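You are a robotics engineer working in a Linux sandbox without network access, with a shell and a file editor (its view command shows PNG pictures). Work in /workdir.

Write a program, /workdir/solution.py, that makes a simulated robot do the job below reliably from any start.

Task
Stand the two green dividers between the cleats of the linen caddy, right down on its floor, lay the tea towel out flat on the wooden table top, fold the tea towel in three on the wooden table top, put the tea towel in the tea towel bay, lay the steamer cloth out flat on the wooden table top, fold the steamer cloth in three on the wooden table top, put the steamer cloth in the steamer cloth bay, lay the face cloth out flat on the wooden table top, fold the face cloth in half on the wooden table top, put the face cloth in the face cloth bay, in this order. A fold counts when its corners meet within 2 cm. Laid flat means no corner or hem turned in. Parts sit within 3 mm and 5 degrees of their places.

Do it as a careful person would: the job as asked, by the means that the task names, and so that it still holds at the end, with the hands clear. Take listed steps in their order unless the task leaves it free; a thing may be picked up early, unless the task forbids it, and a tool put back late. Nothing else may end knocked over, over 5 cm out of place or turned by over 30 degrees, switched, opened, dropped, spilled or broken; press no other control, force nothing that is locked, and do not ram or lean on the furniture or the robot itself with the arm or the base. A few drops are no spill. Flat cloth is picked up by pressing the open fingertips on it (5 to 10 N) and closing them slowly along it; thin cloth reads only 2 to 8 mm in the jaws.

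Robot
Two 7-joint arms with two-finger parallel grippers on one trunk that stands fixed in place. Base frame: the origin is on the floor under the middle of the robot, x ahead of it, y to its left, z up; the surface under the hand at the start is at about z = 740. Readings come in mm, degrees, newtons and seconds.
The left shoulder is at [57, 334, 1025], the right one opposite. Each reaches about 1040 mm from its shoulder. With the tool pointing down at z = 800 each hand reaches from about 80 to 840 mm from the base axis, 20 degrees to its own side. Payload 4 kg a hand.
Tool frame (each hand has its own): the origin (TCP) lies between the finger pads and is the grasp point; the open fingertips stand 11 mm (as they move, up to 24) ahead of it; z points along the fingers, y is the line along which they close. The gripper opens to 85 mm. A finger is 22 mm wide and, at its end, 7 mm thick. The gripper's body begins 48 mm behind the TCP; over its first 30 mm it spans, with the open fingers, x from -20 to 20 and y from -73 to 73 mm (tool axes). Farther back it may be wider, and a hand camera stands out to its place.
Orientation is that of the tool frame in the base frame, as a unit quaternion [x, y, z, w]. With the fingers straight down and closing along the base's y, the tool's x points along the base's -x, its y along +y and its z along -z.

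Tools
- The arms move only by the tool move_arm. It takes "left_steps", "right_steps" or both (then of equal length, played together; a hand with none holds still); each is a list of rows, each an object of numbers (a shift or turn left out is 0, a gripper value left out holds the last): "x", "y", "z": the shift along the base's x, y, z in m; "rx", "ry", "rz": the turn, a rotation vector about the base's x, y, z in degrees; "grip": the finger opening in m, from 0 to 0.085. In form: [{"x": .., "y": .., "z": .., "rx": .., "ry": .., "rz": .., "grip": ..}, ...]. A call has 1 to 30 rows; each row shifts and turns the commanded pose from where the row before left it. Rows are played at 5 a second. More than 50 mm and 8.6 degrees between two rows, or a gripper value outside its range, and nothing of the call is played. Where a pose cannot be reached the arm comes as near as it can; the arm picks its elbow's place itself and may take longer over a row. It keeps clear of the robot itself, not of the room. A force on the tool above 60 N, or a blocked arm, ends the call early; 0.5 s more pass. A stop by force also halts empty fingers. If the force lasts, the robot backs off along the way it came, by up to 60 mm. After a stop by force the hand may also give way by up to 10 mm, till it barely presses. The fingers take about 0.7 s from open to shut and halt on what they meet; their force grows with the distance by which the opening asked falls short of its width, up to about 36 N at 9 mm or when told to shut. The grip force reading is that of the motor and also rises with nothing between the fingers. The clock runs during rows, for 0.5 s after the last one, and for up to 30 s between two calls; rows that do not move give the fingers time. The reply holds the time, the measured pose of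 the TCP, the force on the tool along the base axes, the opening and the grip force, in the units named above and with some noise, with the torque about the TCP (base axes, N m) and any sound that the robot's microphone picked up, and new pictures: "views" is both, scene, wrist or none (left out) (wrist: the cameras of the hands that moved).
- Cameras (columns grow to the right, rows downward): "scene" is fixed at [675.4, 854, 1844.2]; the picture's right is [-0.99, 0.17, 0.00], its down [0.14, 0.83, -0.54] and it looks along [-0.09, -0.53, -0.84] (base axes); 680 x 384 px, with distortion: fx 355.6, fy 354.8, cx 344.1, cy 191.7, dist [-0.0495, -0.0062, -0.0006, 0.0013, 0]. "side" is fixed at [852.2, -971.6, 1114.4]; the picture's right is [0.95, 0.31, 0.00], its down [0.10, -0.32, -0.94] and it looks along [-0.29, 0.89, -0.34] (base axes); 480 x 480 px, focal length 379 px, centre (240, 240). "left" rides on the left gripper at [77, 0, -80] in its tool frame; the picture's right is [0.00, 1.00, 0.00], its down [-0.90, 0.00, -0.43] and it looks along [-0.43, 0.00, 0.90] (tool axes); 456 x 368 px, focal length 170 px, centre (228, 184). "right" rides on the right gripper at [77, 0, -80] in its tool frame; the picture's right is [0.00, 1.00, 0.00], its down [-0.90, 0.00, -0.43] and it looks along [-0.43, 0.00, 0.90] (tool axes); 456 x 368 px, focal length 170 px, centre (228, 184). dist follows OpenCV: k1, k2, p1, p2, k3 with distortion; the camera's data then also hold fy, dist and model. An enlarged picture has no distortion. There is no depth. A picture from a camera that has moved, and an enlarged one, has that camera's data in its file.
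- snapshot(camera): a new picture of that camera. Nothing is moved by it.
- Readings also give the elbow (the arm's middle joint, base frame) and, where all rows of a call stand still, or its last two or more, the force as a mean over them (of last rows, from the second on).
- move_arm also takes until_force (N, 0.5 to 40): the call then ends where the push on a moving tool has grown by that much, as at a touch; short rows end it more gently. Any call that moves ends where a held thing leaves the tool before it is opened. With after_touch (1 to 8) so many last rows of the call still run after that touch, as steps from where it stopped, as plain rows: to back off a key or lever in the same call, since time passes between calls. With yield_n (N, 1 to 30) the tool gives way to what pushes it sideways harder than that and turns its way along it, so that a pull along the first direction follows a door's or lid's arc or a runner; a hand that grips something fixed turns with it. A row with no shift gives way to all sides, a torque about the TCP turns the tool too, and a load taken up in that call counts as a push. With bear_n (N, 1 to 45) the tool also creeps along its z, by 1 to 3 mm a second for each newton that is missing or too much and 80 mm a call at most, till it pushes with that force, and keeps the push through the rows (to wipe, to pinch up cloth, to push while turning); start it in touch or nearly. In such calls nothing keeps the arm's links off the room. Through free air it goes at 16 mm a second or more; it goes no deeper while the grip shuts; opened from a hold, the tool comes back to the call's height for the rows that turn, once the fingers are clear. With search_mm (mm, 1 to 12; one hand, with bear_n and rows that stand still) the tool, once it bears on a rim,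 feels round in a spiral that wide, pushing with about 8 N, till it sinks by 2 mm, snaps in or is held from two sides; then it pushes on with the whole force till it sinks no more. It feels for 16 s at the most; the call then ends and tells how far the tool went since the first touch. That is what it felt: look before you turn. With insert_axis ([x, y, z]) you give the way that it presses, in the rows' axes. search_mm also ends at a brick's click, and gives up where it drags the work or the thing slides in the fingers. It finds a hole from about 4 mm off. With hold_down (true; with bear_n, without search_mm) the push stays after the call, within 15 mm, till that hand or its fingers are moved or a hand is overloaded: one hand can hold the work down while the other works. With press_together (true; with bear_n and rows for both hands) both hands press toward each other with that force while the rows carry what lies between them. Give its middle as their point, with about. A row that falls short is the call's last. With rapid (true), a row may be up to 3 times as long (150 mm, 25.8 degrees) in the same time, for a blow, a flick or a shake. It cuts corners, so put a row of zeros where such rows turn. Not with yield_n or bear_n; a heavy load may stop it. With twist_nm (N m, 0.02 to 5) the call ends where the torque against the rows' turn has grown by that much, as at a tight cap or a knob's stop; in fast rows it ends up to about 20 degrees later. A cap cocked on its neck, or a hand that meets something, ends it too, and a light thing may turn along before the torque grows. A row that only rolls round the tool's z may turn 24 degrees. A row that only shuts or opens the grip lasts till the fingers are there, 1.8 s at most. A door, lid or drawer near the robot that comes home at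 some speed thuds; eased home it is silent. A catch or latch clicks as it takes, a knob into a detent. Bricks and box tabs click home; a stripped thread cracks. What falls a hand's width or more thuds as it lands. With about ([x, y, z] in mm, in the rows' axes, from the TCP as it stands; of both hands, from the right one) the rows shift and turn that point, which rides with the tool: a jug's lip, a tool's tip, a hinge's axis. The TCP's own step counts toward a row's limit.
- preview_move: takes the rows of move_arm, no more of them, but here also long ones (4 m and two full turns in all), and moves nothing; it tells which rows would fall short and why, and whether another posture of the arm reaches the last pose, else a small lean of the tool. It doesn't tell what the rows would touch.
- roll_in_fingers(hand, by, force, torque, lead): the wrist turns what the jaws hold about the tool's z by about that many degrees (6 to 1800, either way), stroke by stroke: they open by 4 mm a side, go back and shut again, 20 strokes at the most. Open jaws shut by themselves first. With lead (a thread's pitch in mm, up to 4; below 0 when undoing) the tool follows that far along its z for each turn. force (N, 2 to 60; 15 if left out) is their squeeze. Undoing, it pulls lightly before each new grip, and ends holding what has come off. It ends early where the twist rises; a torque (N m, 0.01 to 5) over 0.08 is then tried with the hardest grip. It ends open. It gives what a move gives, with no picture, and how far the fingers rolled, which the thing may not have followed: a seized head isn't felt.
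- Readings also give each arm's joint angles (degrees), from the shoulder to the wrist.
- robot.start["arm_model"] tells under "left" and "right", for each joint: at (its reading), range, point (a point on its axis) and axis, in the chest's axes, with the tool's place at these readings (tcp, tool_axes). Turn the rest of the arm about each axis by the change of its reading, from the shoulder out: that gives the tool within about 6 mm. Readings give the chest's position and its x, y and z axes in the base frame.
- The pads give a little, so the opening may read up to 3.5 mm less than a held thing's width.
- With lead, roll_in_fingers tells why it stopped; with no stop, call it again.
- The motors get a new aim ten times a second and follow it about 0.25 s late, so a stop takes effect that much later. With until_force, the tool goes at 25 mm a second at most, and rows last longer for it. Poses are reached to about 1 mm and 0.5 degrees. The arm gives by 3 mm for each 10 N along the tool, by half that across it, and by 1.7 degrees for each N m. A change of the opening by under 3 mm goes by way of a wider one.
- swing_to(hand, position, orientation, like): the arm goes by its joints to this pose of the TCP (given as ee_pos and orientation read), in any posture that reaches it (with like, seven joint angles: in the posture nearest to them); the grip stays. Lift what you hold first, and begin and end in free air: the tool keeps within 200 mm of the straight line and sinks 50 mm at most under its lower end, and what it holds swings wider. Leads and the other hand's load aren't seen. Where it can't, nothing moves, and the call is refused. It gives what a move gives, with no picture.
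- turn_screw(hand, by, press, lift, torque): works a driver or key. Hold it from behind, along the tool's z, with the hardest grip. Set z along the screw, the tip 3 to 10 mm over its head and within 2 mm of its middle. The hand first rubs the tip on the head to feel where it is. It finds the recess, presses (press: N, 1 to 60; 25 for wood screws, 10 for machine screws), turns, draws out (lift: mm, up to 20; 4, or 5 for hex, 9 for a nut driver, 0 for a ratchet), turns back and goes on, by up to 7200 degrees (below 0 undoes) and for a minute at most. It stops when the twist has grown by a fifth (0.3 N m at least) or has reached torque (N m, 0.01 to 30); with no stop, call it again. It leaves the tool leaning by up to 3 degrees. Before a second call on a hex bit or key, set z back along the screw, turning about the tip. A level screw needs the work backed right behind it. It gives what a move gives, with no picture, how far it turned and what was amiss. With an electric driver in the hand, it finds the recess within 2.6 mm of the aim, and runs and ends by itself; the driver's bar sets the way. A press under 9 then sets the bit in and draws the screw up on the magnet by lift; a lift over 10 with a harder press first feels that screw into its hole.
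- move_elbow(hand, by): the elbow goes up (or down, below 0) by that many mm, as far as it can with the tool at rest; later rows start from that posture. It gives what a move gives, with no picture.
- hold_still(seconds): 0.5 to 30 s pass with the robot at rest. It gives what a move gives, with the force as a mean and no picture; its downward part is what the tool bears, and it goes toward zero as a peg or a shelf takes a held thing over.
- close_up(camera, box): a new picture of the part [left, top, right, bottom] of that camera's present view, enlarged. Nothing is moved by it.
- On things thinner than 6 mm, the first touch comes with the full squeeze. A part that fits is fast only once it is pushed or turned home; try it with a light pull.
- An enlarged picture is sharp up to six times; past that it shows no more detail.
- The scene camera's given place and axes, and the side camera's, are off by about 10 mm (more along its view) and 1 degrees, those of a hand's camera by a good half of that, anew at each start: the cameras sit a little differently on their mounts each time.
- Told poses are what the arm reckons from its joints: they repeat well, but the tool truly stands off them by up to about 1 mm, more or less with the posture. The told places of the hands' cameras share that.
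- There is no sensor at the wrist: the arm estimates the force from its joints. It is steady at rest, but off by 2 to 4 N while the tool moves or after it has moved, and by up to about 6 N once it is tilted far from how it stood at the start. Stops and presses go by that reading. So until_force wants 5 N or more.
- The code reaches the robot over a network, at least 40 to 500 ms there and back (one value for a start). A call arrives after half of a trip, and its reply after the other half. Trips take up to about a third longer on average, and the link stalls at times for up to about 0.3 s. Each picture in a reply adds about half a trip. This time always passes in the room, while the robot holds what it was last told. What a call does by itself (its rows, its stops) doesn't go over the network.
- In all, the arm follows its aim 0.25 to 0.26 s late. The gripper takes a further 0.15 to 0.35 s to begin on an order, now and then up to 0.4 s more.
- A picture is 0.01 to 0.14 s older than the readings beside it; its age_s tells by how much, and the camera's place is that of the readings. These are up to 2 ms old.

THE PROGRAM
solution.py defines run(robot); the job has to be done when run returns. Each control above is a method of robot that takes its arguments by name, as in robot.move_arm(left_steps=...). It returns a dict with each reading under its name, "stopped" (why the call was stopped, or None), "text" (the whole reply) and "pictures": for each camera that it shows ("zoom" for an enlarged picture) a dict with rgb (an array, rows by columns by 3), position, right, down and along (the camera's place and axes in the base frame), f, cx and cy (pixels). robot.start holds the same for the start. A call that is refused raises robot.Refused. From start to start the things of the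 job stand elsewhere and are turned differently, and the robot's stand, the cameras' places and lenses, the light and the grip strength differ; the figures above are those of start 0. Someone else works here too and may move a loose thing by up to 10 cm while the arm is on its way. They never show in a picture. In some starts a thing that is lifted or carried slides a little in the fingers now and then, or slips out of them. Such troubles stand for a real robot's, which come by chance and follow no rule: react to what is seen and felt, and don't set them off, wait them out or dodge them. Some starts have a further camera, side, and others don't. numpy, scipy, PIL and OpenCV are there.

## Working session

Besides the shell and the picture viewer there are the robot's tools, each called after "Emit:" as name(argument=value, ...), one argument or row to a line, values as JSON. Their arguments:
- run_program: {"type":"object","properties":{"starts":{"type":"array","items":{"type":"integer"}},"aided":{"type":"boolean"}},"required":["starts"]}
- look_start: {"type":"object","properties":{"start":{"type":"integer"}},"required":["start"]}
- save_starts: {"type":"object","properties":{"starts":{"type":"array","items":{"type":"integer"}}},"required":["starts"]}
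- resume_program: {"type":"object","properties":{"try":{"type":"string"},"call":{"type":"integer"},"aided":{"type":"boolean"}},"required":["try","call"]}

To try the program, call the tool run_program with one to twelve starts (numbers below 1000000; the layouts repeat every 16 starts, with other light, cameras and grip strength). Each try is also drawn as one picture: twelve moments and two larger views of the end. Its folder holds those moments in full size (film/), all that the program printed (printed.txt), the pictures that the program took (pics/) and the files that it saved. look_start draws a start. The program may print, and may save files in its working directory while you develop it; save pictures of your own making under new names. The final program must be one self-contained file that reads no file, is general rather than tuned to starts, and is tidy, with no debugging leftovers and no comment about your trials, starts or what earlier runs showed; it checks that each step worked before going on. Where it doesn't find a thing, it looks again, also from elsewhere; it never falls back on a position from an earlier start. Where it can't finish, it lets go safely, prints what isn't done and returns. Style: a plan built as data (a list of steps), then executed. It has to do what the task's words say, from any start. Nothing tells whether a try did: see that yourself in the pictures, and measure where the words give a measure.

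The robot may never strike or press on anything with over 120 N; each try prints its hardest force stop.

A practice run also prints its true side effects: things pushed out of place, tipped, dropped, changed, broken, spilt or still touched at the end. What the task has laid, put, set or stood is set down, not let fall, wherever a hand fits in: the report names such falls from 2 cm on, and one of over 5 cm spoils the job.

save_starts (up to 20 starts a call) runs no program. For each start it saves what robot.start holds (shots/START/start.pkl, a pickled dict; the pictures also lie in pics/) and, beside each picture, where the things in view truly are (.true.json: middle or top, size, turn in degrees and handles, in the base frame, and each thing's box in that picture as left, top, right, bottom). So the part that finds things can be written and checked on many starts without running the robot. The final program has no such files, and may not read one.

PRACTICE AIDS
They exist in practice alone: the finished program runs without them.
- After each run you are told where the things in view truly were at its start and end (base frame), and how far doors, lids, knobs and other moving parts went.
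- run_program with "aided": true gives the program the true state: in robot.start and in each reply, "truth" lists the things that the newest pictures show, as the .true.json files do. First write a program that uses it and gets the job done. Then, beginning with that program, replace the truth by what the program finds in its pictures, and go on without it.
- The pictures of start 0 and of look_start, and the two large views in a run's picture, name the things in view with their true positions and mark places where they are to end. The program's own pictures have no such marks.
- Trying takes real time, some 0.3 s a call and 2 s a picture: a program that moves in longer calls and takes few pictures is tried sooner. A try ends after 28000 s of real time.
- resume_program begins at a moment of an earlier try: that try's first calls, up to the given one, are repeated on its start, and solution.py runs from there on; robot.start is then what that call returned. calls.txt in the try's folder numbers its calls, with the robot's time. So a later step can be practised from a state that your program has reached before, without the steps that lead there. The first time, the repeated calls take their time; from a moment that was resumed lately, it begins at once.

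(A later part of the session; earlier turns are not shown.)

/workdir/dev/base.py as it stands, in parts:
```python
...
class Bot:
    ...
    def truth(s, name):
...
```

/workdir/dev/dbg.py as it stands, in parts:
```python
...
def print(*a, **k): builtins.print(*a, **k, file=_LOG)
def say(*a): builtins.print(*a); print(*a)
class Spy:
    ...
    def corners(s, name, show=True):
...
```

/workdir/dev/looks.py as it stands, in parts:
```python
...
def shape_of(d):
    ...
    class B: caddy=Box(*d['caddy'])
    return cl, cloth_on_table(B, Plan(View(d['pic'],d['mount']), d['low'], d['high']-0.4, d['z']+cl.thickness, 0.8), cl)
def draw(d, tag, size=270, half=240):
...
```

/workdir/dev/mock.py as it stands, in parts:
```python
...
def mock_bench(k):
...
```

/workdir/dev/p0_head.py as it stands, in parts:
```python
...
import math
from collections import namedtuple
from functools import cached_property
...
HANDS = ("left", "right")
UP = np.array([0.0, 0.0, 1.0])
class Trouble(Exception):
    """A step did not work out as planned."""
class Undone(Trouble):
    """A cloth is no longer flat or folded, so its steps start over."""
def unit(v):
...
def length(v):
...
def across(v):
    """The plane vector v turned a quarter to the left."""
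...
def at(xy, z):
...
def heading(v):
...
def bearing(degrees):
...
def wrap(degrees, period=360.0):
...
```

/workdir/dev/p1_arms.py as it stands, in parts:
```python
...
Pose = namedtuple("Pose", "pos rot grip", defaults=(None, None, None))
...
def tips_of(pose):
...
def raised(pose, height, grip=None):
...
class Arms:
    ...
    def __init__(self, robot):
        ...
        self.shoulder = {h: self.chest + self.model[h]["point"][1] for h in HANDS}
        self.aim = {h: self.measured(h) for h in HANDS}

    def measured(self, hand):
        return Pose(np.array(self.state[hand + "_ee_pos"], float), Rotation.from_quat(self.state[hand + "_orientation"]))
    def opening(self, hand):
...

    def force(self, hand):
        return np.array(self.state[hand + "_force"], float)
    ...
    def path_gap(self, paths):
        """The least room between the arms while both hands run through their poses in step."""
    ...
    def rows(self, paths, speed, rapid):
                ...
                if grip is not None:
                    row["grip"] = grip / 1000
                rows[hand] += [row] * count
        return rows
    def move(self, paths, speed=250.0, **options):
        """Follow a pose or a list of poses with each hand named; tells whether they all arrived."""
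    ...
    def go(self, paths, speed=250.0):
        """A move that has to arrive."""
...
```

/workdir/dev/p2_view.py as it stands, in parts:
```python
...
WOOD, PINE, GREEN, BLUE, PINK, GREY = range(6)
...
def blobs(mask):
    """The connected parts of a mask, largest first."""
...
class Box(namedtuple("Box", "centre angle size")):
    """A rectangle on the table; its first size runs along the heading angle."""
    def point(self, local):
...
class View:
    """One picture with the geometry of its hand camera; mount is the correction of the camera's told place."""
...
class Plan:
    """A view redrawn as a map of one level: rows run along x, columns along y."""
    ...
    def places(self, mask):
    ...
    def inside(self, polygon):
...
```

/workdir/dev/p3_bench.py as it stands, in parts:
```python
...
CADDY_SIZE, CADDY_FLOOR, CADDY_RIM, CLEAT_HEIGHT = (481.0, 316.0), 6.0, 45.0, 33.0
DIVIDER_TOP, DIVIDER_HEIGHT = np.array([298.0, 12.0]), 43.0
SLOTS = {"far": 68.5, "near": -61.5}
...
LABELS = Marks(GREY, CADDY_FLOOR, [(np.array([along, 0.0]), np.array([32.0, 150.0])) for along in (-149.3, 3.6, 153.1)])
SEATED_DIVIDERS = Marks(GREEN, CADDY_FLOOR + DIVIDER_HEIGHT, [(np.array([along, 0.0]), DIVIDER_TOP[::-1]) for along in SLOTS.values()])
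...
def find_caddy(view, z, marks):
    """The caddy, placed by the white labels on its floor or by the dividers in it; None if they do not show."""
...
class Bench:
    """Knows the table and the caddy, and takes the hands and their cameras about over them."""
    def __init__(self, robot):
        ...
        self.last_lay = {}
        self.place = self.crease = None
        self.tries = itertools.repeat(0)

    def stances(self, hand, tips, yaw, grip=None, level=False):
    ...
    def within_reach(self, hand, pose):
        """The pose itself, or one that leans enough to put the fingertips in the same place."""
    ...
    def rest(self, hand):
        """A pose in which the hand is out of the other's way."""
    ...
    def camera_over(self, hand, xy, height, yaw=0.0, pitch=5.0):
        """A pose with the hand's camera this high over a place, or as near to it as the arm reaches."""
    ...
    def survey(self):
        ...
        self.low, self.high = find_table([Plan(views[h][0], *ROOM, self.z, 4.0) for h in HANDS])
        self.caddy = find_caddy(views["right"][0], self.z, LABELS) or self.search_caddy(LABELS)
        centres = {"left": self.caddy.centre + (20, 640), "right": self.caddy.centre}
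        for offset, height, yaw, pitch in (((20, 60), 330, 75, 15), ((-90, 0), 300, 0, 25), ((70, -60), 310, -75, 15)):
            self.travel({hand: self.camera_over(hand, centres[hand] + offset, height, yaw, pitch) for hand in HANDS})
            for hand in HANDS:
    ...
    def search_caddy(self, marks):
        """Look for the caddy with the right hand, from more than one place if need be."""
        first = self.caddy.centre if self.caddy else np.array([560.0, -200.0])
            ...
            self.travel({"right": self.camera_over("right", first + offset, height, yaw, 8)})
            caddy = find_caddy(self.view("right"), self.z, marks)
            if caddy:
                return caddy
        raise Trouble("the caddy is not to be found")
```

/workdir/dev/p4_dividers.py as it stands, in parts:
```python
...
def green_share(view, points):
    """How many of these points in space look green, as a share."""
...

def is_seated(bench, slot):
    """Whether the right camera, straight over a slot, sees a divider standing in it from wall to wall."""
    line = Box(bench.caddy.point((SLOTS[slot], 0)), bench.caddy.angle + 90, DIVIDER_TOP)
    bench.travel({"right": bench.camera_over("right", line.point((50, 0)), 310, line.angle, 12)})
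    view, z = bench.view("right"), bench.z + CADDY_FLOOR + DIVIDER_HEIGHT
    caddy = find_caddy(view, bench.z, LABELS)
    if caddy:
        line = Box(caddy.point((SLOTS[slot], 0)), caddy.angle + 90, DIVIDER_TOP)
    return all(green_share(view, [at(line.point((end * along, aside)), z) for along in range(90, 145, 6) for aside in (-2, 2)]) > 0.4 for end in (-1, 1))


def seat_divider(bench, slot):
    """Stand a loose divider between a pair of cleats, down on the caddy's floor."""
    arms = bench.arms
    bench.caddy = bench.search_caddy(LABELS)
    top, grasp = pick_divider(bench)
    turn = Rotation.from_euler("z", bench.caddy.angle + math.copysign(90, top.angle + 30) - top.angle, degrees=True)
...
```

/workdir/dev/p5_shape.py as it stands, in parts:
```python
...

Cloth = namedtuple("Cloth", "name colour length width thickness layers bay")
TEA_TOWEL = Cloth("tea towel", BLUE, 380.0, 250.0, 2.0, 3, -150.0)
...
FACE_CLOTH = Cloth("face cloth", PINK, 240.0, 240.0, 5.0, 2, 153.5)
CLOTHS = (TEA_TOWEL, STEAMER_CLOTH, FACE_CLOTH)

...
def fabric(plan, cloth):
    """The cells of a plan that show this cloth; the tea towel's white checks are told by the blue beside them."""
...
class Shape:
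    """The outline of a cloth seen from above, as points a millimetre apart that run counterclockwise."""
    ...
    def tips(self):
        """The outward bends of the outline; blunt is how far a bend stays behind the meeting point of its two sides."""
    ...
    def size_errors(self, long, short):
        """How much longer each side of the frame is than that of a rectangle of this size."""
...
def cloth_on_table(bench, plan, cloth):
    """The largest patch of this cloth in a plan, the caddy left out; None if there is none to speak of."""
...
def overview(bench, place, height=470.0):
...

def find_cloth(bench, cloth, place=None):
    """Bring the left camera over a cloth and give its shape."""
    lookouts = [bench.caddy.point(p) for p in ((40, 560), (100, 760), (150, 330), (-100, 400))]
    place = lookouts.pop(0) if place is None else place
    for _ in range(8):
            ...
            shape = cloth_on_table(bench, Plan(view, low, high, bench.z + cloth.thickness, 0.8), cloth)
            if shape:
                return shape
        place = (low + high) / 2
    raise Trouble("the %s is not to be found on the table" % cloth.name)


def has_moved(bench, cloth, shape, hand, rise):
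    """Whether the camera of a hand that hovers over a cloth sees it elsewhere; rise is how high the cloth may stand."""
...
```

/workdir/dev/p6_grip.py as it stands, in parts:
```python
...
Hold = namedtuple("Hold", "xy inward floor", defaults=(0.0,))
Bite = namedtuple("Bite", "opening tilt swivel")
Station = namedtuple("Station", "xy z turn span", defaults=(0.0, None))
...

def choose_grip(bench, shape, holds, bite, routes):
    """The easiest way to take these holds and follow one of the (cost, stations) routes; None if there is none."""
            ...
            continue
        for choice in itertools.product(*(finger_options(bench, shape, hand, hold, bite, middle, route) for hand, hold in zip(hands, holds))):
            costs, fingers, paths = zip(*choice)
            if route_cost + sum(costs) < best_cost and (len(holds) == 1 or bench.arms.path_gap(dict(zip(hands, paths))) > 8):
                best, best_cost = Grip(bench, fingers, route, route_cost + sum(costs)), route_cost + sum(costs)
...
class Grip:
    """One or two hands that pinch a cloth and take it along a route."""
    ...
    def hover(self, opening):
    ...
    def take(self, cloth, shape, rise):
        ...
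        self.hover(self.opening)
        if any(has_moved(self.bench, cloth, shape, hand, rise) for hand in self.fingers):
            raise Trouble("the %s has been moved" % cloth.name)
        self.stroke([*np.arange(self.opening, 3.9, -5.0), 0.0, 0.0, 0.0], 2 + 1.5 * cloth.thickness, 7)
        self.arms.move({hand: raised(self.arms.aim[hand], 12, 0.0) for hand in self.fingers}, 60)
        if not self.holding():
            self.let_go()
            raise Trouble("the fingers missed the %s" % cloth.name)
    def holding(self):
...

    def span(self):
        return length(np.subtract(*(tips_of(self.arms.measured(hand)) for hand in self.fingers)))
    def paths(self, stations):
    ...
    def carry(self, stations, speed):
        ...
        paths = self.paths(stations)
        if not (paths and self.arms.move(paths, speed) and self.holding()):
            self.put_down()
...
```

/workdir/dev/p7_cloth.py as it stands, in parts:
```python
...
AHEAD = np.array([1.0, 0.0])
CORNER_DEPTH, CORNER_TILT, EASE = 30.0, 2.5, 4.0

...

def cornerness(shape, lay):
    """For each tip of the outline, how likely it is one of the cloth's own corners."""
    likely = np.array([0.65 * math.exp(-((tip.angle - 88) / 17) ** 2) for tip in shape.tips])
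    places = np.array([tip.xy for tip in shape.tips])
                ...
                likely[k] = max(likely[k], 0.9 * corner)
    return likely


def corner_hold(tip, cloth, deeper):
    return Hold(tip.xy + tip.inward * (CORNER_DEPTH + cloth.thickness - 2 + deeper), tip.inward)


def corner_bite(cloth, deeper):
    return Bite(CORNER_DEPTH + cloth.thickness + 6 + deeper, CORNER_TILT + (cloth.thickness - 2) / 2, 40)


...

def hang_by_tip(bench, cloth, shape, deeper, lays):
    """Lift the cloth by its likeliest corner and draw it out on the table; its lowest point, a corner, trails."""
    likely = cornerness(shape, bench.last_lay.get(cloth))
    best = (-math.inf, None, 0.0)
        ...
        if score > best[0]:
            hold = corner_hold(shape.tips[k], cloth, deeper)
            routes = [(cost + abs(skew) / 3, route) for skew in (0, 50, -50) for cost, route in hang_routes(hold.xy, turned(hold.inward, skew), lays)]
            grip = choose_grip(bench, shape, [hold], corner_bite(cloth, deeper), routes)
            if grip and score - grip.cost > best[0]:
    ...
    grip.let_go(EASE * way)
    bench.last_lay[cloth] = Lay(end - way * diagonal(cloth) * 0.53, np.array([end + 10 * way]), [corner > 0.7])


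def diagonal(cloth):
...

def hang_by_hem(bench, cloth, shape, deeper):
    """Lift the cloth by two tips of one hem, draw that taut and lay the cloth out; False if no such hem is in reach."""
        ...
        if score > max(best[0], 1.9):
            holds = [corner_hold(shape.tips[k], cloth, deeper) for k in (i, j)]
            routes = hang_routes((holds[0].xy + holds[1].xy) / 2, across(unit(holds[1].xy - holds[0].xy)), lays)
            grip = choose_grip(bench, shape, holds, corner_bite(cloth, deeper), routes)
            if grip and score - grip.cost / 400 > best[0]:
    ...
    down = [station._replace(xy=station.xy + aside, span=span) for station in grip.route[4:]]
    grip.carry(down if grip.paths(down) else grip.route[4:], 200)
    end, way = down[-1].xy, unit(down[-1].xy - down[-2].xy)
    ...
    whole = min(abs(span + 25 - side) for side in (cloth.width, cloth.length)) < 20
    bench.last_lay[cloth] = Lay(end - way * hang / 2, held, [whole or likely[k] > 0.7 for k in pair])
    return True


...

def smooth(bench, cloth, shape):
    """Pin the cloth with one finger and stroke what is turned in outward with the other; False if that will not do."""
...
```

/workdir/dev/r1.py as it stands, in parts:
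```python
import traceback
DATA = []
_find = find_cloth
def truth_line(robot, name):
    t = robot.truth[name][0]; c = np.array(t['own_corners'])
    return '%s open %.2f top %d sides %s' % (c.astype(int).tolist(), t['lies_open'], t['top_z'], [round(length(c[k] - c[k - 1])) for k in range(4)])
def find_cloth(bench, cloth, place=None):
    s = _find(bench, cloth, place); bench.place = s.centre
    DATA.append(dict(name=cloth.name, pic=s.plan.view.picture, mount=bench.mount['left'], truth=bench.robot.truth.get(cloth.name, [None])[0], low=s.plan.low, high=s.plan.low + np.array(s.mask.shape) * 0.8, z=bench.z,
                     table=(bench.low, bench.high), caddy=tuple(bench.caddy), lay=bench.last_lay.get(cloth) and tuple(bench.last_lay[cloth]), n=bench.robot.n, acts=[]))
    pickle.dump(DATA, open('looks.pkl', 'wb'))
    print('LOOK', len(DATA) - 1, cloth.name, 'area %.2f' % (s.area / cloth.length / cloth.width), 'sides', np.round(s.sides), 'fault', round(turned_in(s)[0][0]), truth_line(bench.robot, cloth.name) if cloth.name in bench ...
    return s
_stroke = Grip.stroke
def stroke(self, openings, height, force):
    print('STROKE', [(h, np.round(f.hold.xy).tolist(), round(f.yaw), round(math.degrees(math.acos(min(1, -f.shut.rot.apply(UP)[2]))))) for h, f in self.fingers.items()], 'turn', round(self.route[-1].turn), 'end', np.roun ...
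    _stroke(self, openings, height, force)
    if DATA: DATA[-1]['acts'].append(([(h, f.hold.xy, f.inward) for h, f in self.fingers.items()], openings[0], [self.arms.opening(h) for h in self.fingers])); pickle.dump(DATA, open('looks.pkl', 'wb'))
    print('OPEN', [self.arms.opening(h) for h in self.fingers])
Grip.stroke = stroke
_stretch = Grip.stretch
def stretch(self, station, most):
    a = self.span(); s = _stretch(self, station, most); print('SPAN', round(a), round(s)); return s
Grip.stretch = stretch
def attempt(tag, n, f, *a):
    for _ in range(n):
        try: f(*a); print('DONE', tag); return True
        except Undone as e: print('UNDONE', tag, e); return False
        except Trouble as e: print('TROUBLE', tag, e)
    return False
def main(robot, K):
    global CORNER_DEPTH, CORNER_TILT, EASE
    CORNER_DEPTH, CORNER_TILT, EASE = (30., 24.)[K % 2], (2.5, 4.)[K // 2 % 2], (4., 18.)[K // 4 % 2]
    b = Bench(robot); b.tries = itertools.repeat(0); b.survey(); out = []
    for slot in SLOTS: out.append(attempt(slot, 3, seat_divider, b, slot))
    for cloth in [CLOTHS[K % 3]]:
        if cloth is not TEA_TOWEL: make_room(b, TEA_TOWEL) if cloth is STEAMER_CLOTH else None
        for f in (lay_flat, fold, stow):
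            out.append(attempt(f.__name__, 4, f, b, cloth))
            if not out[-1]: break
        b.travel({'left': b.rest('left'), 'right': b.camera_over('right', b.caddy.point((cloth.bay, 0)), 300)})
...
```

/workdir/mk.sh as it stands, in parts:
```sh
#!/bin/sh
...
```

```bash
cd /workdir; python3 - <<'EOF'
def sub(f, a, b, n=1):
    s=open(f).read(); assert s.count(a)>=1, (f,a); open(f,'w').write(s.replace(a,b) if n==0 else s.replace(a,b,n))
def between(f, a, b, new):
    s=open(f).read(); i=s.index(a); j=s.index(b,i) if b else len(s); open(f,'w').write(s[:i]+new+s[j:])
sub('dev/p0_head.py','from collections import namedtuple','from collections import Counter, namedtuple')
f='dev/p1_arms.py'
sub(f,'''        self.aim = {h: self.measured(h) for h in HANDS}
''','''        self.aim = {h: self.measured(h) for h in HANDS}
        self.grip = {h: self.opening(h) for h in HANDS}
''')
sub(f,'''                    row["grip"] = grip / 1000
''','''                    row["grip"], self.grip[hand] = grip / 1000, grip
''')
sub(f,'''    def force(self''','''    def holds(self, hand):
        return self.grip[hand] == 0 and self.opening(hand) > 0.5

    def force(self''')
f='dev/p3_bench.py'
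sub(f,'''        self.place = self.crease = None
        self.tries = itertools.repeat(0)
''','''        self.places, self.creases = {}, {}
        self.misses, self.doubted = [], np.zeros(2)
''')
sub(f,'''        self.caddy = find_caddy(views["right"][0], self.z, LABELS) or self.search_caddy(LABELS)
''','''        self.caddy = find_caddy(views["right"][0], self.z, LABELS)
        if self.caddy is None:
            self.search_caddy(LABELS)
''')
sub(f,'''from more than one place if need be."""''','''from more than one place if need be; gives the view that shows it."""''')
sub(f,'''            caddy = find_caddy(self.view("right"), self.z, marks)
            if caddy:
                return caddy
        raise Trouble("the caddy is not to be found")
''','''            view = self.view("right")
            caddy = find_caddy(view, self.z, marks)
            if caddy:
                self.caddy = caddy
                return view
        raise Trouble("the caddy is not to be found")

    def free_hands(self):
        """Set down whatever is still held, and lift the hands."""
        for hand in HANDS:
            now = self.arms.aim[hand]
            if self.arms.holds(hand):
                self.arms.move({hand: raised(now, self.z - tips_of(now)[2])}, 25, until_force=8)
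                self.arms.move({hand: Pose(grip=30.0)})
            now = self.arms.aim[hand]
            if tips_of(now)[2] < self.z + 60:
                self.arms.move({hand: self.within_reach(hand, raised(now, 70))}, 120)
''')
f='dev/p4_dividers.py'
between(f,'def is_seated(','    top, grasp = pick_divider','''def is_seated(bench, slot):
    """Look at the caddy: whether a divider stands in this slot from wall to wall."""
    view, z = bench.search_caddy(LABELS), bench.z + CADDY_FLOOR + DIVIDER_HEIGHT
    return all(green_share(view, [at(bench.caddy.point((SLOTS[slot] + aside, end * along)), z) for along in range(70, 145, 6) for aside in (-2, 2)]) > 0.4
               for end in (-1, 1))


def seat_divider(bench, slot):
    """Stand a loose divider between a pair of cleats, down on the caddy's floor."""
    arms = bench.arms
    if is_seated(bench, slot):
        return
''')
f='dev/p5_shape.py'
between(f,'Cloth = namedtuple','CLOTHS =','''Cloth = namedtuple("Cloth", "name colour length width thickness layers bay bay_width")
TEA_TOWEL = Cloth("tea towel", BLUE, 380.0, 250.0, 2.0, 3, -150.0, 165.0)
STEAMER_CLOTH = Cloth("steamer cloth", GREY, 250.0, 250.0, 2.0, 3, 3.5, 118.0)
FACE_CLOTH = Cloth("face cloth", PINK, 240.0, 240.0, 5.0, 2, 153.5, 158.0)
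''')
sub(f,'def find_cloth(bench, cloth, place=None):','def find_cloth(bench, cloth):')
sub(f,'place = lookouts.pop(0) if place is None else place','place = bench.places.get(cloth, lookouts[0])')
sub(f,'''            if shape:
                return shape
''','''            if shape:
                bench.places[cloth] = shape.centre
                return shape
''')
sub(f,'''def has_moved(''','''def bay_of(bench, cloth):
    return Box(bench.caddy.point((cloth.bay, 0)), bench.caddy.angle, (cloth.bay_width, DIVIDER_TOP[0] + 2))


def cloth_in_bay(bench, cloth):
    """Bring the right camera over a cloth's bay and give the shape of what shows of the cloth there, if any."""
    bay = bay_of(bench, cloth)
    bench.travel({"left": bench.rest("left"), "right": bench.camera_over("right", bay.point((0, 35)), 340, bay.angle + 90, 12)})
    frame, z = bay.corners(45), bench.z + CADDY_FLOOR + cloth.layers * cloth.thickness
    plan = Plan(bench.view("right", np.insert(frame, 2, z, 1)), frame.min(0), frame.max(0), z, 0.8)
    mask = max(itertools.islice(blobs(fabric(plan, cloth)), 4), key=lambda mask: (mask & plan.inside(bay.corners())).sum(), default=None)
    return Shape(plan, mask) if mask is not None and mask.sum() * plan.cell ** 2 > 6000 else None


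def has_moved(''')
f='dev/p6_grip.py'
between(f,'        if any(has_moved(','        self.stroke(','''        if length(shape.centre - self.bench.doubted) > 4 and any(has_moved(self.bench, cloth, shape, hand, rise) for hand in self.fingers):
            self.bench.doubted = shape.centre
            raise Trouble("the %s has been moved" % cloth.name)
''')
between(f,'        if not self.holding():\n            self.let_go()','    def span','''        missed = [finger.hold.xy for hand, finger in self.fingers.items() if not self.arms.holds(hand)]
        self.bench.misses = self.bench.misses + missed if missed else []
        if missed:
            self.let_go()
            raise Trouble("the fingers missed the %s" % cloth.name)

''')
sub(f,'and self.holding()):','and all(map(self.arms.holds, self.fingers))):')

f='dev/p7_cloth.py'
sub(f,'CORNER_DEPTH, CORNER_TILT, EASE = 30.0, 2.5, 4.0','CORNER_DEPTH, CORNER_TILT, EASE, RELEASE = 30.0, 3.0, 0.0, 8.0')
between(f,'def cornerness(','    likely = np.array','''def misses_at(bench, tip):
    return sum(length(xy - tip.xy) < 60 for xy in bench.misses)


def cornerness(bench, cloth, shape):
    """For each tip of the outline, how likely it is one of the cloth's own corners that the fingers can get."""
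    lay = bench.last_lay.get(cloth)
''')
sub(f,'''    return likely


def corner_hold(tip, cloth, deeper):
    return Hold(tip.xy + tip.inward * (CORNER_DEPTH + cloth.thickness - 2 + deeper), tip.inward)


def corner_bite(cloth, deeper):
    return Bite(CORNER_DEPTH + cloth.thickness + 6 + deeper, CORNER_TILT + (cloth.thickness - 2) / 2, 40)
''','''    return likely * [0.6 ** max(misses_at(bench, tip) - 1, 0) for tip in shape.tips]


def corner_holds(bench, cloth, tips):
    """The holds and the bite that scoop up these tips; deeper ones where the fingers have come up empty."""
    depth = CORNER_DEPTH + cloth.thickness - 2 + 10 * min(max(misses_at(bench, tip) for tip in tips), 3)
    return [Hold(tip.xy + tip.inward * depth, tip.inward) for tip in tips], Bite(depth + 8, CORNER_TILT + (cloth.thickness - 2) / 2, 40)
''')
sub(f,'def hang_by_tip(bench, cloth, shape, deeper, lays):','def hang_by_tip(bench, cloth, shape, lays):')
sub(f,'def hang_by_hem(bench, cloth, shape, deeper):','def hang_by_hem(bench, cloth, shape):')
sub(f,'cornerness(shape, bench.last_lay.get(cloth))','cornerness(bench, cloth, shape)',0)
sub(f,'            hold = corner_hold(shape.tips[k], cloth, deeper)\n','            (hold,), bite = corner_holds(bench, cloth, [shape.tips[k]])\n')
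sub(f,'[hold], corner_bite(cloth, deeper), routes','[hold], bite, routes')
sub(f,'holds = [corner_hold(shape.tips[k], cloth, deeper) for k in (i, j)]','holds, bite = corner_holds(bench, cloth, [shape.tips[i], shape.tips[j]])')
sub(f,'holds, corner_bite(cloth, deeper), routes','holds, bite, routes')
sub(f,'''np.array([end + 10 * way]), [corner > 0.7])
''','''np.array([end + 10 * way]), [corner > 0.7])
    bench.places[cloth] = bench.last_lay[cloth].centre
''')
sub(f,'''for k in pair])
    return True''','''for k in pair])
    bench.places[cloth] = bench.last_lay[cloth].centre
    return True''')
sub(f,'''    grip.carry(down if grip.paths(down)''','''    down[-1] = down[-1]._replace(z=RELEASE)
    grip.carry(down if grip.paths(down)''')
between(f,'def smooth(',None,'''def smooth(bench, cloth, shape, strokes):
    """Pin the cloth with one finger and stroke what is turned in outward with the other; False if that will not do."""
    depth, hold = turned_in(shape)[0]
    in_vain = any(length(hold.xy - xy) < 35 and depth > before - 3 for before, xy in strokes)
    if in_vain or len(strokes) > 4 or not 7 <= depth < 32 or np.abs(shape.size_errors(cloth.length, cloth.width)).max() > 18:
        return False
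    bite = Bite(min(2 * depth + 26, 84.0), -1.5, 20)
    grip = choose_grip(bench, shape, [hold], bite, [(0, [Station(hold.xy, 50)])])
    if grip:
        strokes.append((depth, hold.xy))
        grip.hover(0.0)
        grip.stroke(np.linspace(0, bite.opening, round(bite.opening / 6)), 1 + cloth.thickness, 6)
        bench.arms.go({hand: raised(bench.arms.aim[hand], 60) for hand in grip.fingers})
    return bool(grip)


def lane(bench, cloth):
    """The lay that draws a cloth out along the work area by one tip."""
    area = work_area(bench)
    return 0, area.point((diagonal(cloth) + 15 - area.size[0] / 2, 0)), AHEAD, diagonal(cloth)


def take_out(bench, cloth):
    """Lift a cloth that lies badly in its bay back onto the table."""
    shape, bay = cloth_in_bay(bench, cloth), bay_of(bench, cloth)
    if shape is None:
        return
    spots = bay.point([(aside * (cloth.bay_width / 2 - 35), along) for aside in (-1, 0, 1) for along in range(-90, 91, 10)])
    spot, way = spots[np.argmax(shape.depth(spots))], across(bearing(bay.angle))
    hold = Hold(spot + 22 * way, way, CADDY_FLOOR)
    down = descent(*lane(bench, cloth)[1:], 0.0)
    grip = choose_grip(bench, shape, [hold], Bite(44.0, 0.0, 0), [(0, [Station(spot, down[0].z)] + down)])
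    if grip is None:
        raise Trouble("the %s is out of reach in the caddy" % cloth.name)
    bench.doubted = shape.centre
    grip.take(cloth, shape, 20)
    grip.carry(grip.route, 200)
    grip.let_go()


def make_room(bench, cloth):
    """Have this cloth on the table, and move the others out of the work area, each to the freest lane."""
    area = work_area(bench)
    for _ in range(5):
        plan = overview(bench, bench.caddy.point((40, 560)), 500)
        shapes = {c: shape for c in CLOTHS[CLOTHS.index(cloth):] if (shape := cloth_on_table(bench, plan, c))}
        bench.places.update({c: shape.centre for c, shape in shapes.items()})
        in_the_way = [c for c in shapes if c is not cloth and area.holds(plan.places(shapes[c].mask), 20).sum() * plan.cell ** 2 > 800]
        if not in_the_way:
            return None if cloth in shapes else take_out(bench, cloth)
        other, lays = in_the_way[0], []
        taken = sum(shape.mask for c, shape in shapes.items() if c is not other)
        for y in np.arange(bench.high[1] - 110, area.centre[1] + 270, -30):
            end = np.array([bench.low[0] + 70 + diagonal(other), y])
            track = end - np.array([(0, 0), (0.7, 0.36), (1, 0), (0.7, -0.36)]) * diagonal(other)
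            lays.append(((taken * plan.inside(track)).sum() * plan.cell ** 2 / 100, end, AHEAD, diagonal(other)))
        hang_by_tip(bench, other, find_cloth(bench, other), sorted(lays, key=lambda lay: lay[0])[:2])
    raise Trouble("there is no room on the table")


def lay_flat(bench, cloth):
    """Hang and draw out the cloth, by one tip or by a hem, and smooth it, till it lies flat where it can be folded."""
    make_room(bench, cloth)
    strokes, hems = [], 0
    for _ in range(16):
        shape = find_cloth(bench, cloth)
        if is_flat(shape, cloth) and folding_grip(bench, cloth, shape):
            return
        if not smooth(bench, cloth, shape, strokes):
            strokes, hems = [], hems + (shape.area < 0.9 * cloth.length * cloth.width)
            if hems > 3 or not hang_by_hem(bench, cloth, shape):
                hang_by_tip(bench, cloth, shape, [lane(bench, cloth)])
                hems = 0
    raise Trouble("the %s would not lie flat" % cloth.name)


def folding_grip(bench, cloth, shape):
    """The easiest grip that folds a flat cloth so that it can then be stowed, with the way it draws; None if there is none."""
    bite, grips = Bite(28.0 + 2 * cloth.thickness, 0.0, 0), []
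    for k in range(4):
        a, b, c, d = np.roll(shape.frame, -k, 0)
        way, run = unit(c + d - a - b), length(c + d - a - b) / 2
        if run > cloth.length - 30:
            inset, ridge = 14 * unit(b - a), bite.opening / 2
            holds = [Hold(start + (end - start) / cloth.layers + side * inset + ridge * way, way) for start, end, side in ((a, d, 1), (b, c, -1))]
            middle = (holds[0].xy + holds[1].xy) / 2
            if cloth.layers == 3:
                travel = (c + d) / 2 - ridge * way - middle
                route = [Station(middle + share * travel, 8 + rise * length(travel))
                         for share, rise in ((0.2, 0.2), (0.4, 0.38), (0.6, 0.38), (0.85, 0.18), (0.97, 0.05), (1, 0))]
            else:
                route = [Station(middle - ridge * way, run / 4)] + descent(middle + way * (run / 2 - 2 * ridge), way, run / 2 - ridge, 0.0, floor=cloth.thickness)
            grip = choose_grip(bench, shape, holds, bite, [(20 * (1 + way[0]), route)])
            later = grip and stowing_grip(bench, cloth, shape, c, d)
            if later:
                grips.append((grip.cost + later.cost, k, grip, way))
    return min(grips)[2:] if grips else None


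def fold(bench, cloth):
    """Pinch a crease across the cloth and draw it over: from a third to the far hem, or from the middle till both halves trail."""
    shape = find_cloth(bench, cloth)
    choice = is_flat(shape, cloth) and folding_grip(bench, cloth, shape)
    if not choice:
        raise Undone("the %s no longer lies flat within reach" % cloth.name)
    grip, way = choice
    grip.take(cloth, shape, 8)
    grip.carry(grip.route, 120)
    grip.let_go(14 * way)
    bench.creases[cloth], bench.places[cloth] = way, grip.route[-1].xy - way * cloth.length / cloth.layers / 2
    if not is_folded(find_cloth(bench, cloth), cloth):
        raise Undone("the corners of the %s do not meet" % cloth.name)


def is_folded(shape, cloth):
    width = cloth.length / cloth.layers
    errors = shape.size_errors(cloth.width, width)
    return -25 < errors.min() and errors.max() < 20 and shape.area < (cloth.width + 12) * (width + 18)


def stowing_grip(bench, cloth, shape, a, b):
    """The grip that takes a folded cloth by its creased edge, which runs counterclockwise from a to b, into its bay."""
    along, width, bay = unit(b - a), cloth.length / cloth.layers, bay_of(bench, cloth)
    holds = [Hold(corner + side * 25 * along + 32 * across(along), across(along)) for corner, side in ((a, 1), (b, -1))]
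    middle, routes = (holds[0].xy + holds[1].xy) / 2, []
    for side in (-1, 1):
        way = side * bearing(bay.angle)
        turn = wrap(heading(-way) - heading(across(along)))
        down = descent(bay.centre + way * (width / 2 - 20), way, width - 22, turn, floor=CADDY_FLOOR, drag=-8)
        high = CADDY_FLOOR + DIVIDER_HEIGHT + width + 15
        up = [Station(middle + across(along) * width * share, z, turn * turning) for share, z, turning in ((0.15, 0.5 * width, 0), (0.35, high, 0), (0.35, high, 0.5))]
        routes.append((0.3 * abs(turn), up + [down[0]._replace(z=high)] + down))
    return choose_grip(bench, shape, holds, Bite(40.0, 4.0, 0), routes)


def stow(bench, cloth):
    """Pinch all layers at the creased edge, carry the cloth hanging and lay it into its bay."""
    bench.search_caddy(SEATED_DIVIDERS)
    shape = find_cloth(bench, cloth)
    k = np.argmax((shape.frame + np.roll(shape.frame, -1, 0)) @ bench.creases[cloth])
    grip = is_folded(shape, cloth) and stowing_grip(bench, cloth, shape, *np.roll(shape.frame, -k, 0)[:2])
    if not grip:
        raise Undone("the %s no longer lies folded within reach" % cloth.name)
    grip.take(cloth, shape, 22)
    grip.carry(grip.route[:4], 150)
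    grip.carry(grip.route[4:], 80)
    grip.let_go(3 * unit(grip.route[-1].xy - grip.route[-2].xy))
    shape = cloth_in_bay(bench, cloth)
    if not (shape and is_folded(shape, cloth) and bay_of(bench, cloth).holds(shape.outline, 6).all()):
        raise Undone("the %s does not lie folded in its bay" % cloth.name)
''')
open('dev/p8_plan.py','w').write('''

# ---------------------------------------------------------------- the plan

Step = namedtuple("Step", "words action subject tries")

PLAN = [
    Step("find the table and the caddy", Bench.survey, (), 3),
    Step("stand a divider between the far cleats", seat_divider, ("far",), 8),
    Step("stand a divider between the near cleats", seat_divider, ("near",), 8),
    Step("lay the tea towel out flat", lay_flat, (TEA_TOWEL,), 14),
    Step("fold the tea towel in three", fold, (TEA_TOWEL,), 6),
    Step("put the tea towel in its bay", stow, (TEA_TOWEL,), 6),
    Step("lay the steamer cloth out flat", lay_flat, (STEAMER_CLOTH,), 14),
    Step("fold the steamer cloth in three", fold, (STEAMER_CLOTH,), 6),
    Step("put the steamer cloth in its bay", stow, (STEAMER_CLOTH,), 6),
    Step("lay the face cloth out flat", lay_flat, (FACE_CLOTH,), 14),
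    Step("fold the face cloth in half", fold, (FACE_CLOTH,), 6),
    Step("put the face cloth in its bay", stow, (FACE_CLOTH,), 6),
]


def run(robot):
    bench, failures, index = Bench(robot), Counter(), 0
    while index < len(PLAN) and failures[index] < PLAN[index].tries:
        step = PLAN[index]
        try:
            step.action(bench, *step.subject)
            index += 1
        except (Trouble, robot.Refused) as trouble:
            print("%s: %s" % (step.words, trouble))
            failures[index] += 1
            bench.free_hands()
            if isinstance(trouble, Undone):
                index = [other.subject for other in PLAN].index(step.subject)
    bench.free_hands()
    for step in PLAN[index:]:
        print("not done:", step.words)
''')
open('dev/r2.py','w').write('''
import traceback
DATA = []; T_END = 1150; STATE = dict(step='', variant=None)
def truth_line(robot, name):
    if name not in robot.truth: return ''
    t = robot.truth[name][0]; c = np.array(t['own_corners'])
    return '%s open %.2f top %d sides %s' % (c.astype(int).tolist(), t['lies_open'], t['top_z'], [round(length(c[k] - c[k - 1])) for k in range(4)])
def record(bench, cloth, s, hand):
    DATA.append(dict(name=cloth.name, pic=s.plan.view.picture, mount=bench.mount[hand], truth=bench.robot.truth.get(cloth.name, [None])[0], low=s.plan.low, high=s.plan.low + np.array(s.mask.shape) * 0.8, z=s.plan.z - cloth.thickness,
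                     table=(bench.low, bench.high), caddy=tuple(bench.caddy), lay=bench.last_lay.get(cloth) and tuple(bench.last_lay[cloth]), n=bench.robot.n, acts=[], step=STATE['step'], variant=STATE['variant'], bay=hand == 'right'))
    STATE['variant'] = None
    pickle.dump(DATA, open('looks.pkl', 'wb'))
    print('LOOK', len(DATA) - 1, STATE['step'], cloth.name, 'area %.2f' % (s.area / cloth.length / cloth.width), 'sides', np.round(s.sides), 'fault', round(turned_in(s)[0][0]), truth_line(bench.robot, cloth.name))
class Enough(BaseException): pass
_find = find_cloth
def find_cloth(bench, cloth):
    if bench.robot.clock > T_END: raise Enough()
    s = _find(bench, cloth); record(bench, cloth, s, 'left'); return s
_inbay = cloth_in_bay
def cloth_in_bay(bench, cloth):
    s = _inbay(bench, cloth)
    if s: record(bench, cloth, s, 'right')
    return s
_stroke = Grip.stroke
def stroke(self, openings, height, force):
    print('STROKE', [(h, np.round(f.hold.xy).tolist(), round(f.yaw), round(math.degrees(math.acos(min(1, -f.shut.rot.apply(UP)[2]))))) for h, f in self.fingers.items()], 'turn', round(self.route[-1].turn), 'end', np.round(self.route[-1].xy), 'cost', round(self.cost))
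    _stroke(self, openings, height, force)
    if DATA: DATA[-1]['acts'].append(([(h, f.hold.xy, f.inward) for h, f in self.fingers.items()], openings[0], [self.arms.opening(h) for h in self.fingers])); pickle.dump(DATA, open('looks.pkl', 'wb'))
    print('OPEN', [self.arms.opening(h) for h in self.fingers])
Grip.stroke = stroke
_stretch = Grip.stretch
def stretch(self, station, most):
    a = self.span(); s = _stretch(self, station, most); print('SPAN', round(a), round(s)); return s
Grip.stretch = stretch
K = int(os.getcwd().split('start')[-1]) if 'start' in os.getcwd() else 0
VARIANTS = itertools.islice(itertools.cycle([(8., 0.), (17., 0.), (8., -7.), (8., 18.), (2., 0.)]), K % 5, None)
_hem = hang_by_hem
def hang_by_hem(bench, cloth, shape):
    global RELEASE, EASE
    RELEASE, EASE = v = next(VARIANTS)
    try: r = _hem(bench, cloth, shape)
    finally: RELEASE, EASE = 8., 0.
    if r: STATE['variant'] = v; print('VARIANT', v)
    return r
def logged(step):
    def action(bench, *a):
        STATE['step'] = step.action.__name__
        try: step.action(bench, *a)
        except Trouble as e: print('TROUBLE', type(e).__name__, round(bench.robot.clock), step.words, e); STATE['trail'] = STATE.get('trail', '') + '!'; raise
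        print('DONE', round(bench.robot.clock), step.words); STATE['trail'] = STATE.get('trail', '') + dict(survey='s', seat_divider='d', lay_flat='L', fold='F', stow='P')[step.action.__name__]
    return step._replace(action=action)
PLAN = [logged(s) for s in PLAN]
_run = run
def run(robot):
    try: _run(Spy(robot))
    except Enough: pass
    except Exception as e:
        print(traceback.format_exc()); say('FAIL', repr(e)[:200])
    say(STATE.get('trail'))
''')
s=open('dev/looks.py').read()
s=s.replace("""    return cl, cloth_on_table(B, Plan(View(d['pic'],d['mount']), d['low'], d['high']-0.4, d['z']+cl.thickness, 0.8), cl)""","""    p=Plan(View(d['pic'],d['mount']), d['low'], d['high']-0.4, d['z']+cl.thickness, 0.8)
    if d.get('bay'): return cl, Shape(p, max(itertools.islice(blobs(fabric(p, cl)), 4), key=lambda m: (m & p.inside(bay_of(B,cl).corners())).sum()))
    return cl, cloth_on_table(B, p, cl)""")
open('dev/looks.py','w').write(s)
EOF
./mk.sh r2
cat > /tmp/d2.py <<'EOF'
exec(open('/workdir/dev/lib.py').read())
os.chdir('/tmp')
exec(open('/workdir/dev/dbg.py').read()); exec(open('/workdir/dev/mock.py').read())
import traceback
has_moved=lambda *a: False
def synth(b,box,cl):
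    p=Plan.__new__(Plan); p.low=box.centre-260; p.z=742; p.cell=1.0; p.seen=np.ones((520,520),bool); p.rgb=np.zeros((520,520,3),np.uint8)
    m=p.inside(box.corners()); p.__dict__['classes']=np.where(m,cl.colour,WOOD)
    return Shape(p,m)
for f in (0,1,2,5,9,10,11):
    for cl in CLOTHS:
        m,robot,b=mock_bench(f); area=work_area(b); res=[]
        b.search_caddy=lambda marks: None
        s0=synth(b,Box(area.point((cl.length/2+10-210,0)),0.,(cl.length,cl.width)),cl)
        find_cloth=lambda *a: synth(b,Box(b.places[cl],heading(b.creases[cl]),(cl.length/cl.layers,cl.width)),cl) if cl in b.creases else s0
        cloth_in_bay=lambda *a: synth(b,Box(b.caddy.point((cl.bay,0)),0.,(cl.length/cl.layers,cl.width)),cl)
        t0=time.time()
        try:
            res.append(hang_by_hem(b,cl,s0)); res.append('%.1f'%(time.time()-t0)); t0=time.time()
            fold(b,cl); res.append('fold way %s %.1f'%(np.round(b.creases[cl]),time.time()-t0)); t0=time.time()
            stow(b,cl); res.append('stow %.1f'%(time.time()-t0)); take_out(b,cl); b.free_hands()
        except Trouble as e: res.append('T:'+str(e)[:60])
        except Exception: builtins.print(traceback.format_exc())
        builtins.print(f,cl.name,np.round(b.low),res,'gap %.0f slack %.0f'%(m.mingap,m.minslack))
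EOF
python3 /tmp/d2.py 2>&1 | tail -30
```

```text
1519 solution.py
0 tea towel [ 306. -445.] [True, '0.4', 'fold way [-1.  0.] 0.2', 'stow 0.1'] gap 15 slack -3
0 steamer cloth [ 306. -445.] [True, '0.8', 'fold way [-1.  0.] 0.4', 'stow 0.1'] gap 14 slack -8
0 face cloth [ 306. -445.] [True, '0.8', 'fold way [-1.  0.] 0.4', 'stow 0.1'] gap 17 slack 2
1 tea towel [ 256. -295.] [True, '0.3', 'fold way [-1.  0.] 0.1', 'stow 0.1', 'T:the hands would meet'] gap 14 slack -5
1 steamer cloth [ 256. -295.] [True, '0.7', 'fold way [-1.  0.] 0.3', 'stow 0.1', 'T:the hands would meet'] gap 15 slack 5
1 face cloth [ 256. -295.] [True, '0.6', 'fold way [-1.  0.] 0.3', 'stow 0.1'] gap 20 slack 0
2 tea towel [ 206. -345.] [True, '0.4', 'fold way [-1.  0.] 0.2', 'stow 0.1', 'T:the hands would meet'] gap 14 slack 1
2 steamer cloth [ 206. -345.] [True, '0.7', 'fold way [-1.  0.] 0.3', 'stow 0.1', 'T:the hands would meet'] gap 15 slack 0
2 face cloth [ 206. -345.] [True, '0.7', 'fold way [-1.  0.] 0.3', 'stow 0.1'] gap 20 slack 3
5 tea towel [ 256. -395.] [True, '0.3', 'fold way [-1.  0.] 0.2', 'stow 0.1', 'T:the hands would meet'] gap 15 slack -0
5 steamer cloth [ 256. -395.] [True, '0.7', 'fold way [-1.  0.] 0.3', 'stow 0.1'] gap 15 slack 4
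5 face cloth [ 256. -395.] [True, '0.7', 'fold way [-1.  0.] 0.3', 'stow 0.1'] gap 17 slack -2
9 tea towel [ 306. -345.] [True, '0.3', 'fold way [-1.  0.] 0.1', 'stow 0.1', 'T:the hands would meet'] gap 15 slack 2
9 steamer cloth [ 306. -345.] [True, '0.7', 'fold way [-1.  0.] 0.3', 'stow 0.1'] gap 15 slack -0
9 face cloth [ 306. -345.] [True, '0.7', 'fold way [-1.  0.] 0.3', 'stow 0.1'] gap 20 slack -1
10 tea towel [ 206. -445.] [True, '0.3', 'fold way [-1.  0.] 0.2', 'stow 0.1', 'T:the hands would meet'] gap 15 slack 1
10 steamer cloth [ 206. -445.] [True, '0.8', 'fold way [-1.  0.] 0.3', 'stow 0.1'] gap 15 slack 13
10 face cloth [ 206. -445.] [True, '0.7', 'fold way [-1.  0.] 0.4', 'stow 0.1'] gap 17 slack -6
11 tea towel [ 206. -345.] [True, '0.3', 'fold way [-1.  0.] 0.2', 'stow 0.1', 'T:the hands would meet'] gap 14 slack 1
11 steamer cloth [ 206. -345.] [True, '0.7', 'fold way [-1.  0.] 0.3', 'stow 0.1', 'T:the hands would meet'] gap 15 slack 0
11 face cloth [ 206. -345.] [True, '0.7', 'fold way [-1.  0.] 0.3', 'stow 0.1'] gap 20 slack 1
```

```bash
cd /workdir; python3 - <<'EOF'
f='dev/p6_grip.py'; s=open(f).read()
a="(len(holds) == 1 or bench.arms.path_gap(dict(zip(hands, paths))) > 8)"
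assert a in s
s=s.replace(a,"bench.arms.path_gap(resting | dict(zip(hands, paths))) > 8")
s=s.replace('''        for choice in itertools.product(*(finger_options''','''        resting = {hand: [bench.rest(hand)] * (len(route) + 3) for hand in HANDS}
        for choice in itertools.product(*(finger_options''')
open(f,'w').write(s)
EOF
python3 /tmp/d2.py 2>&1 | grep -c "T:"; ./mk.sh r2
```

```text
4
1520 solution.py
```

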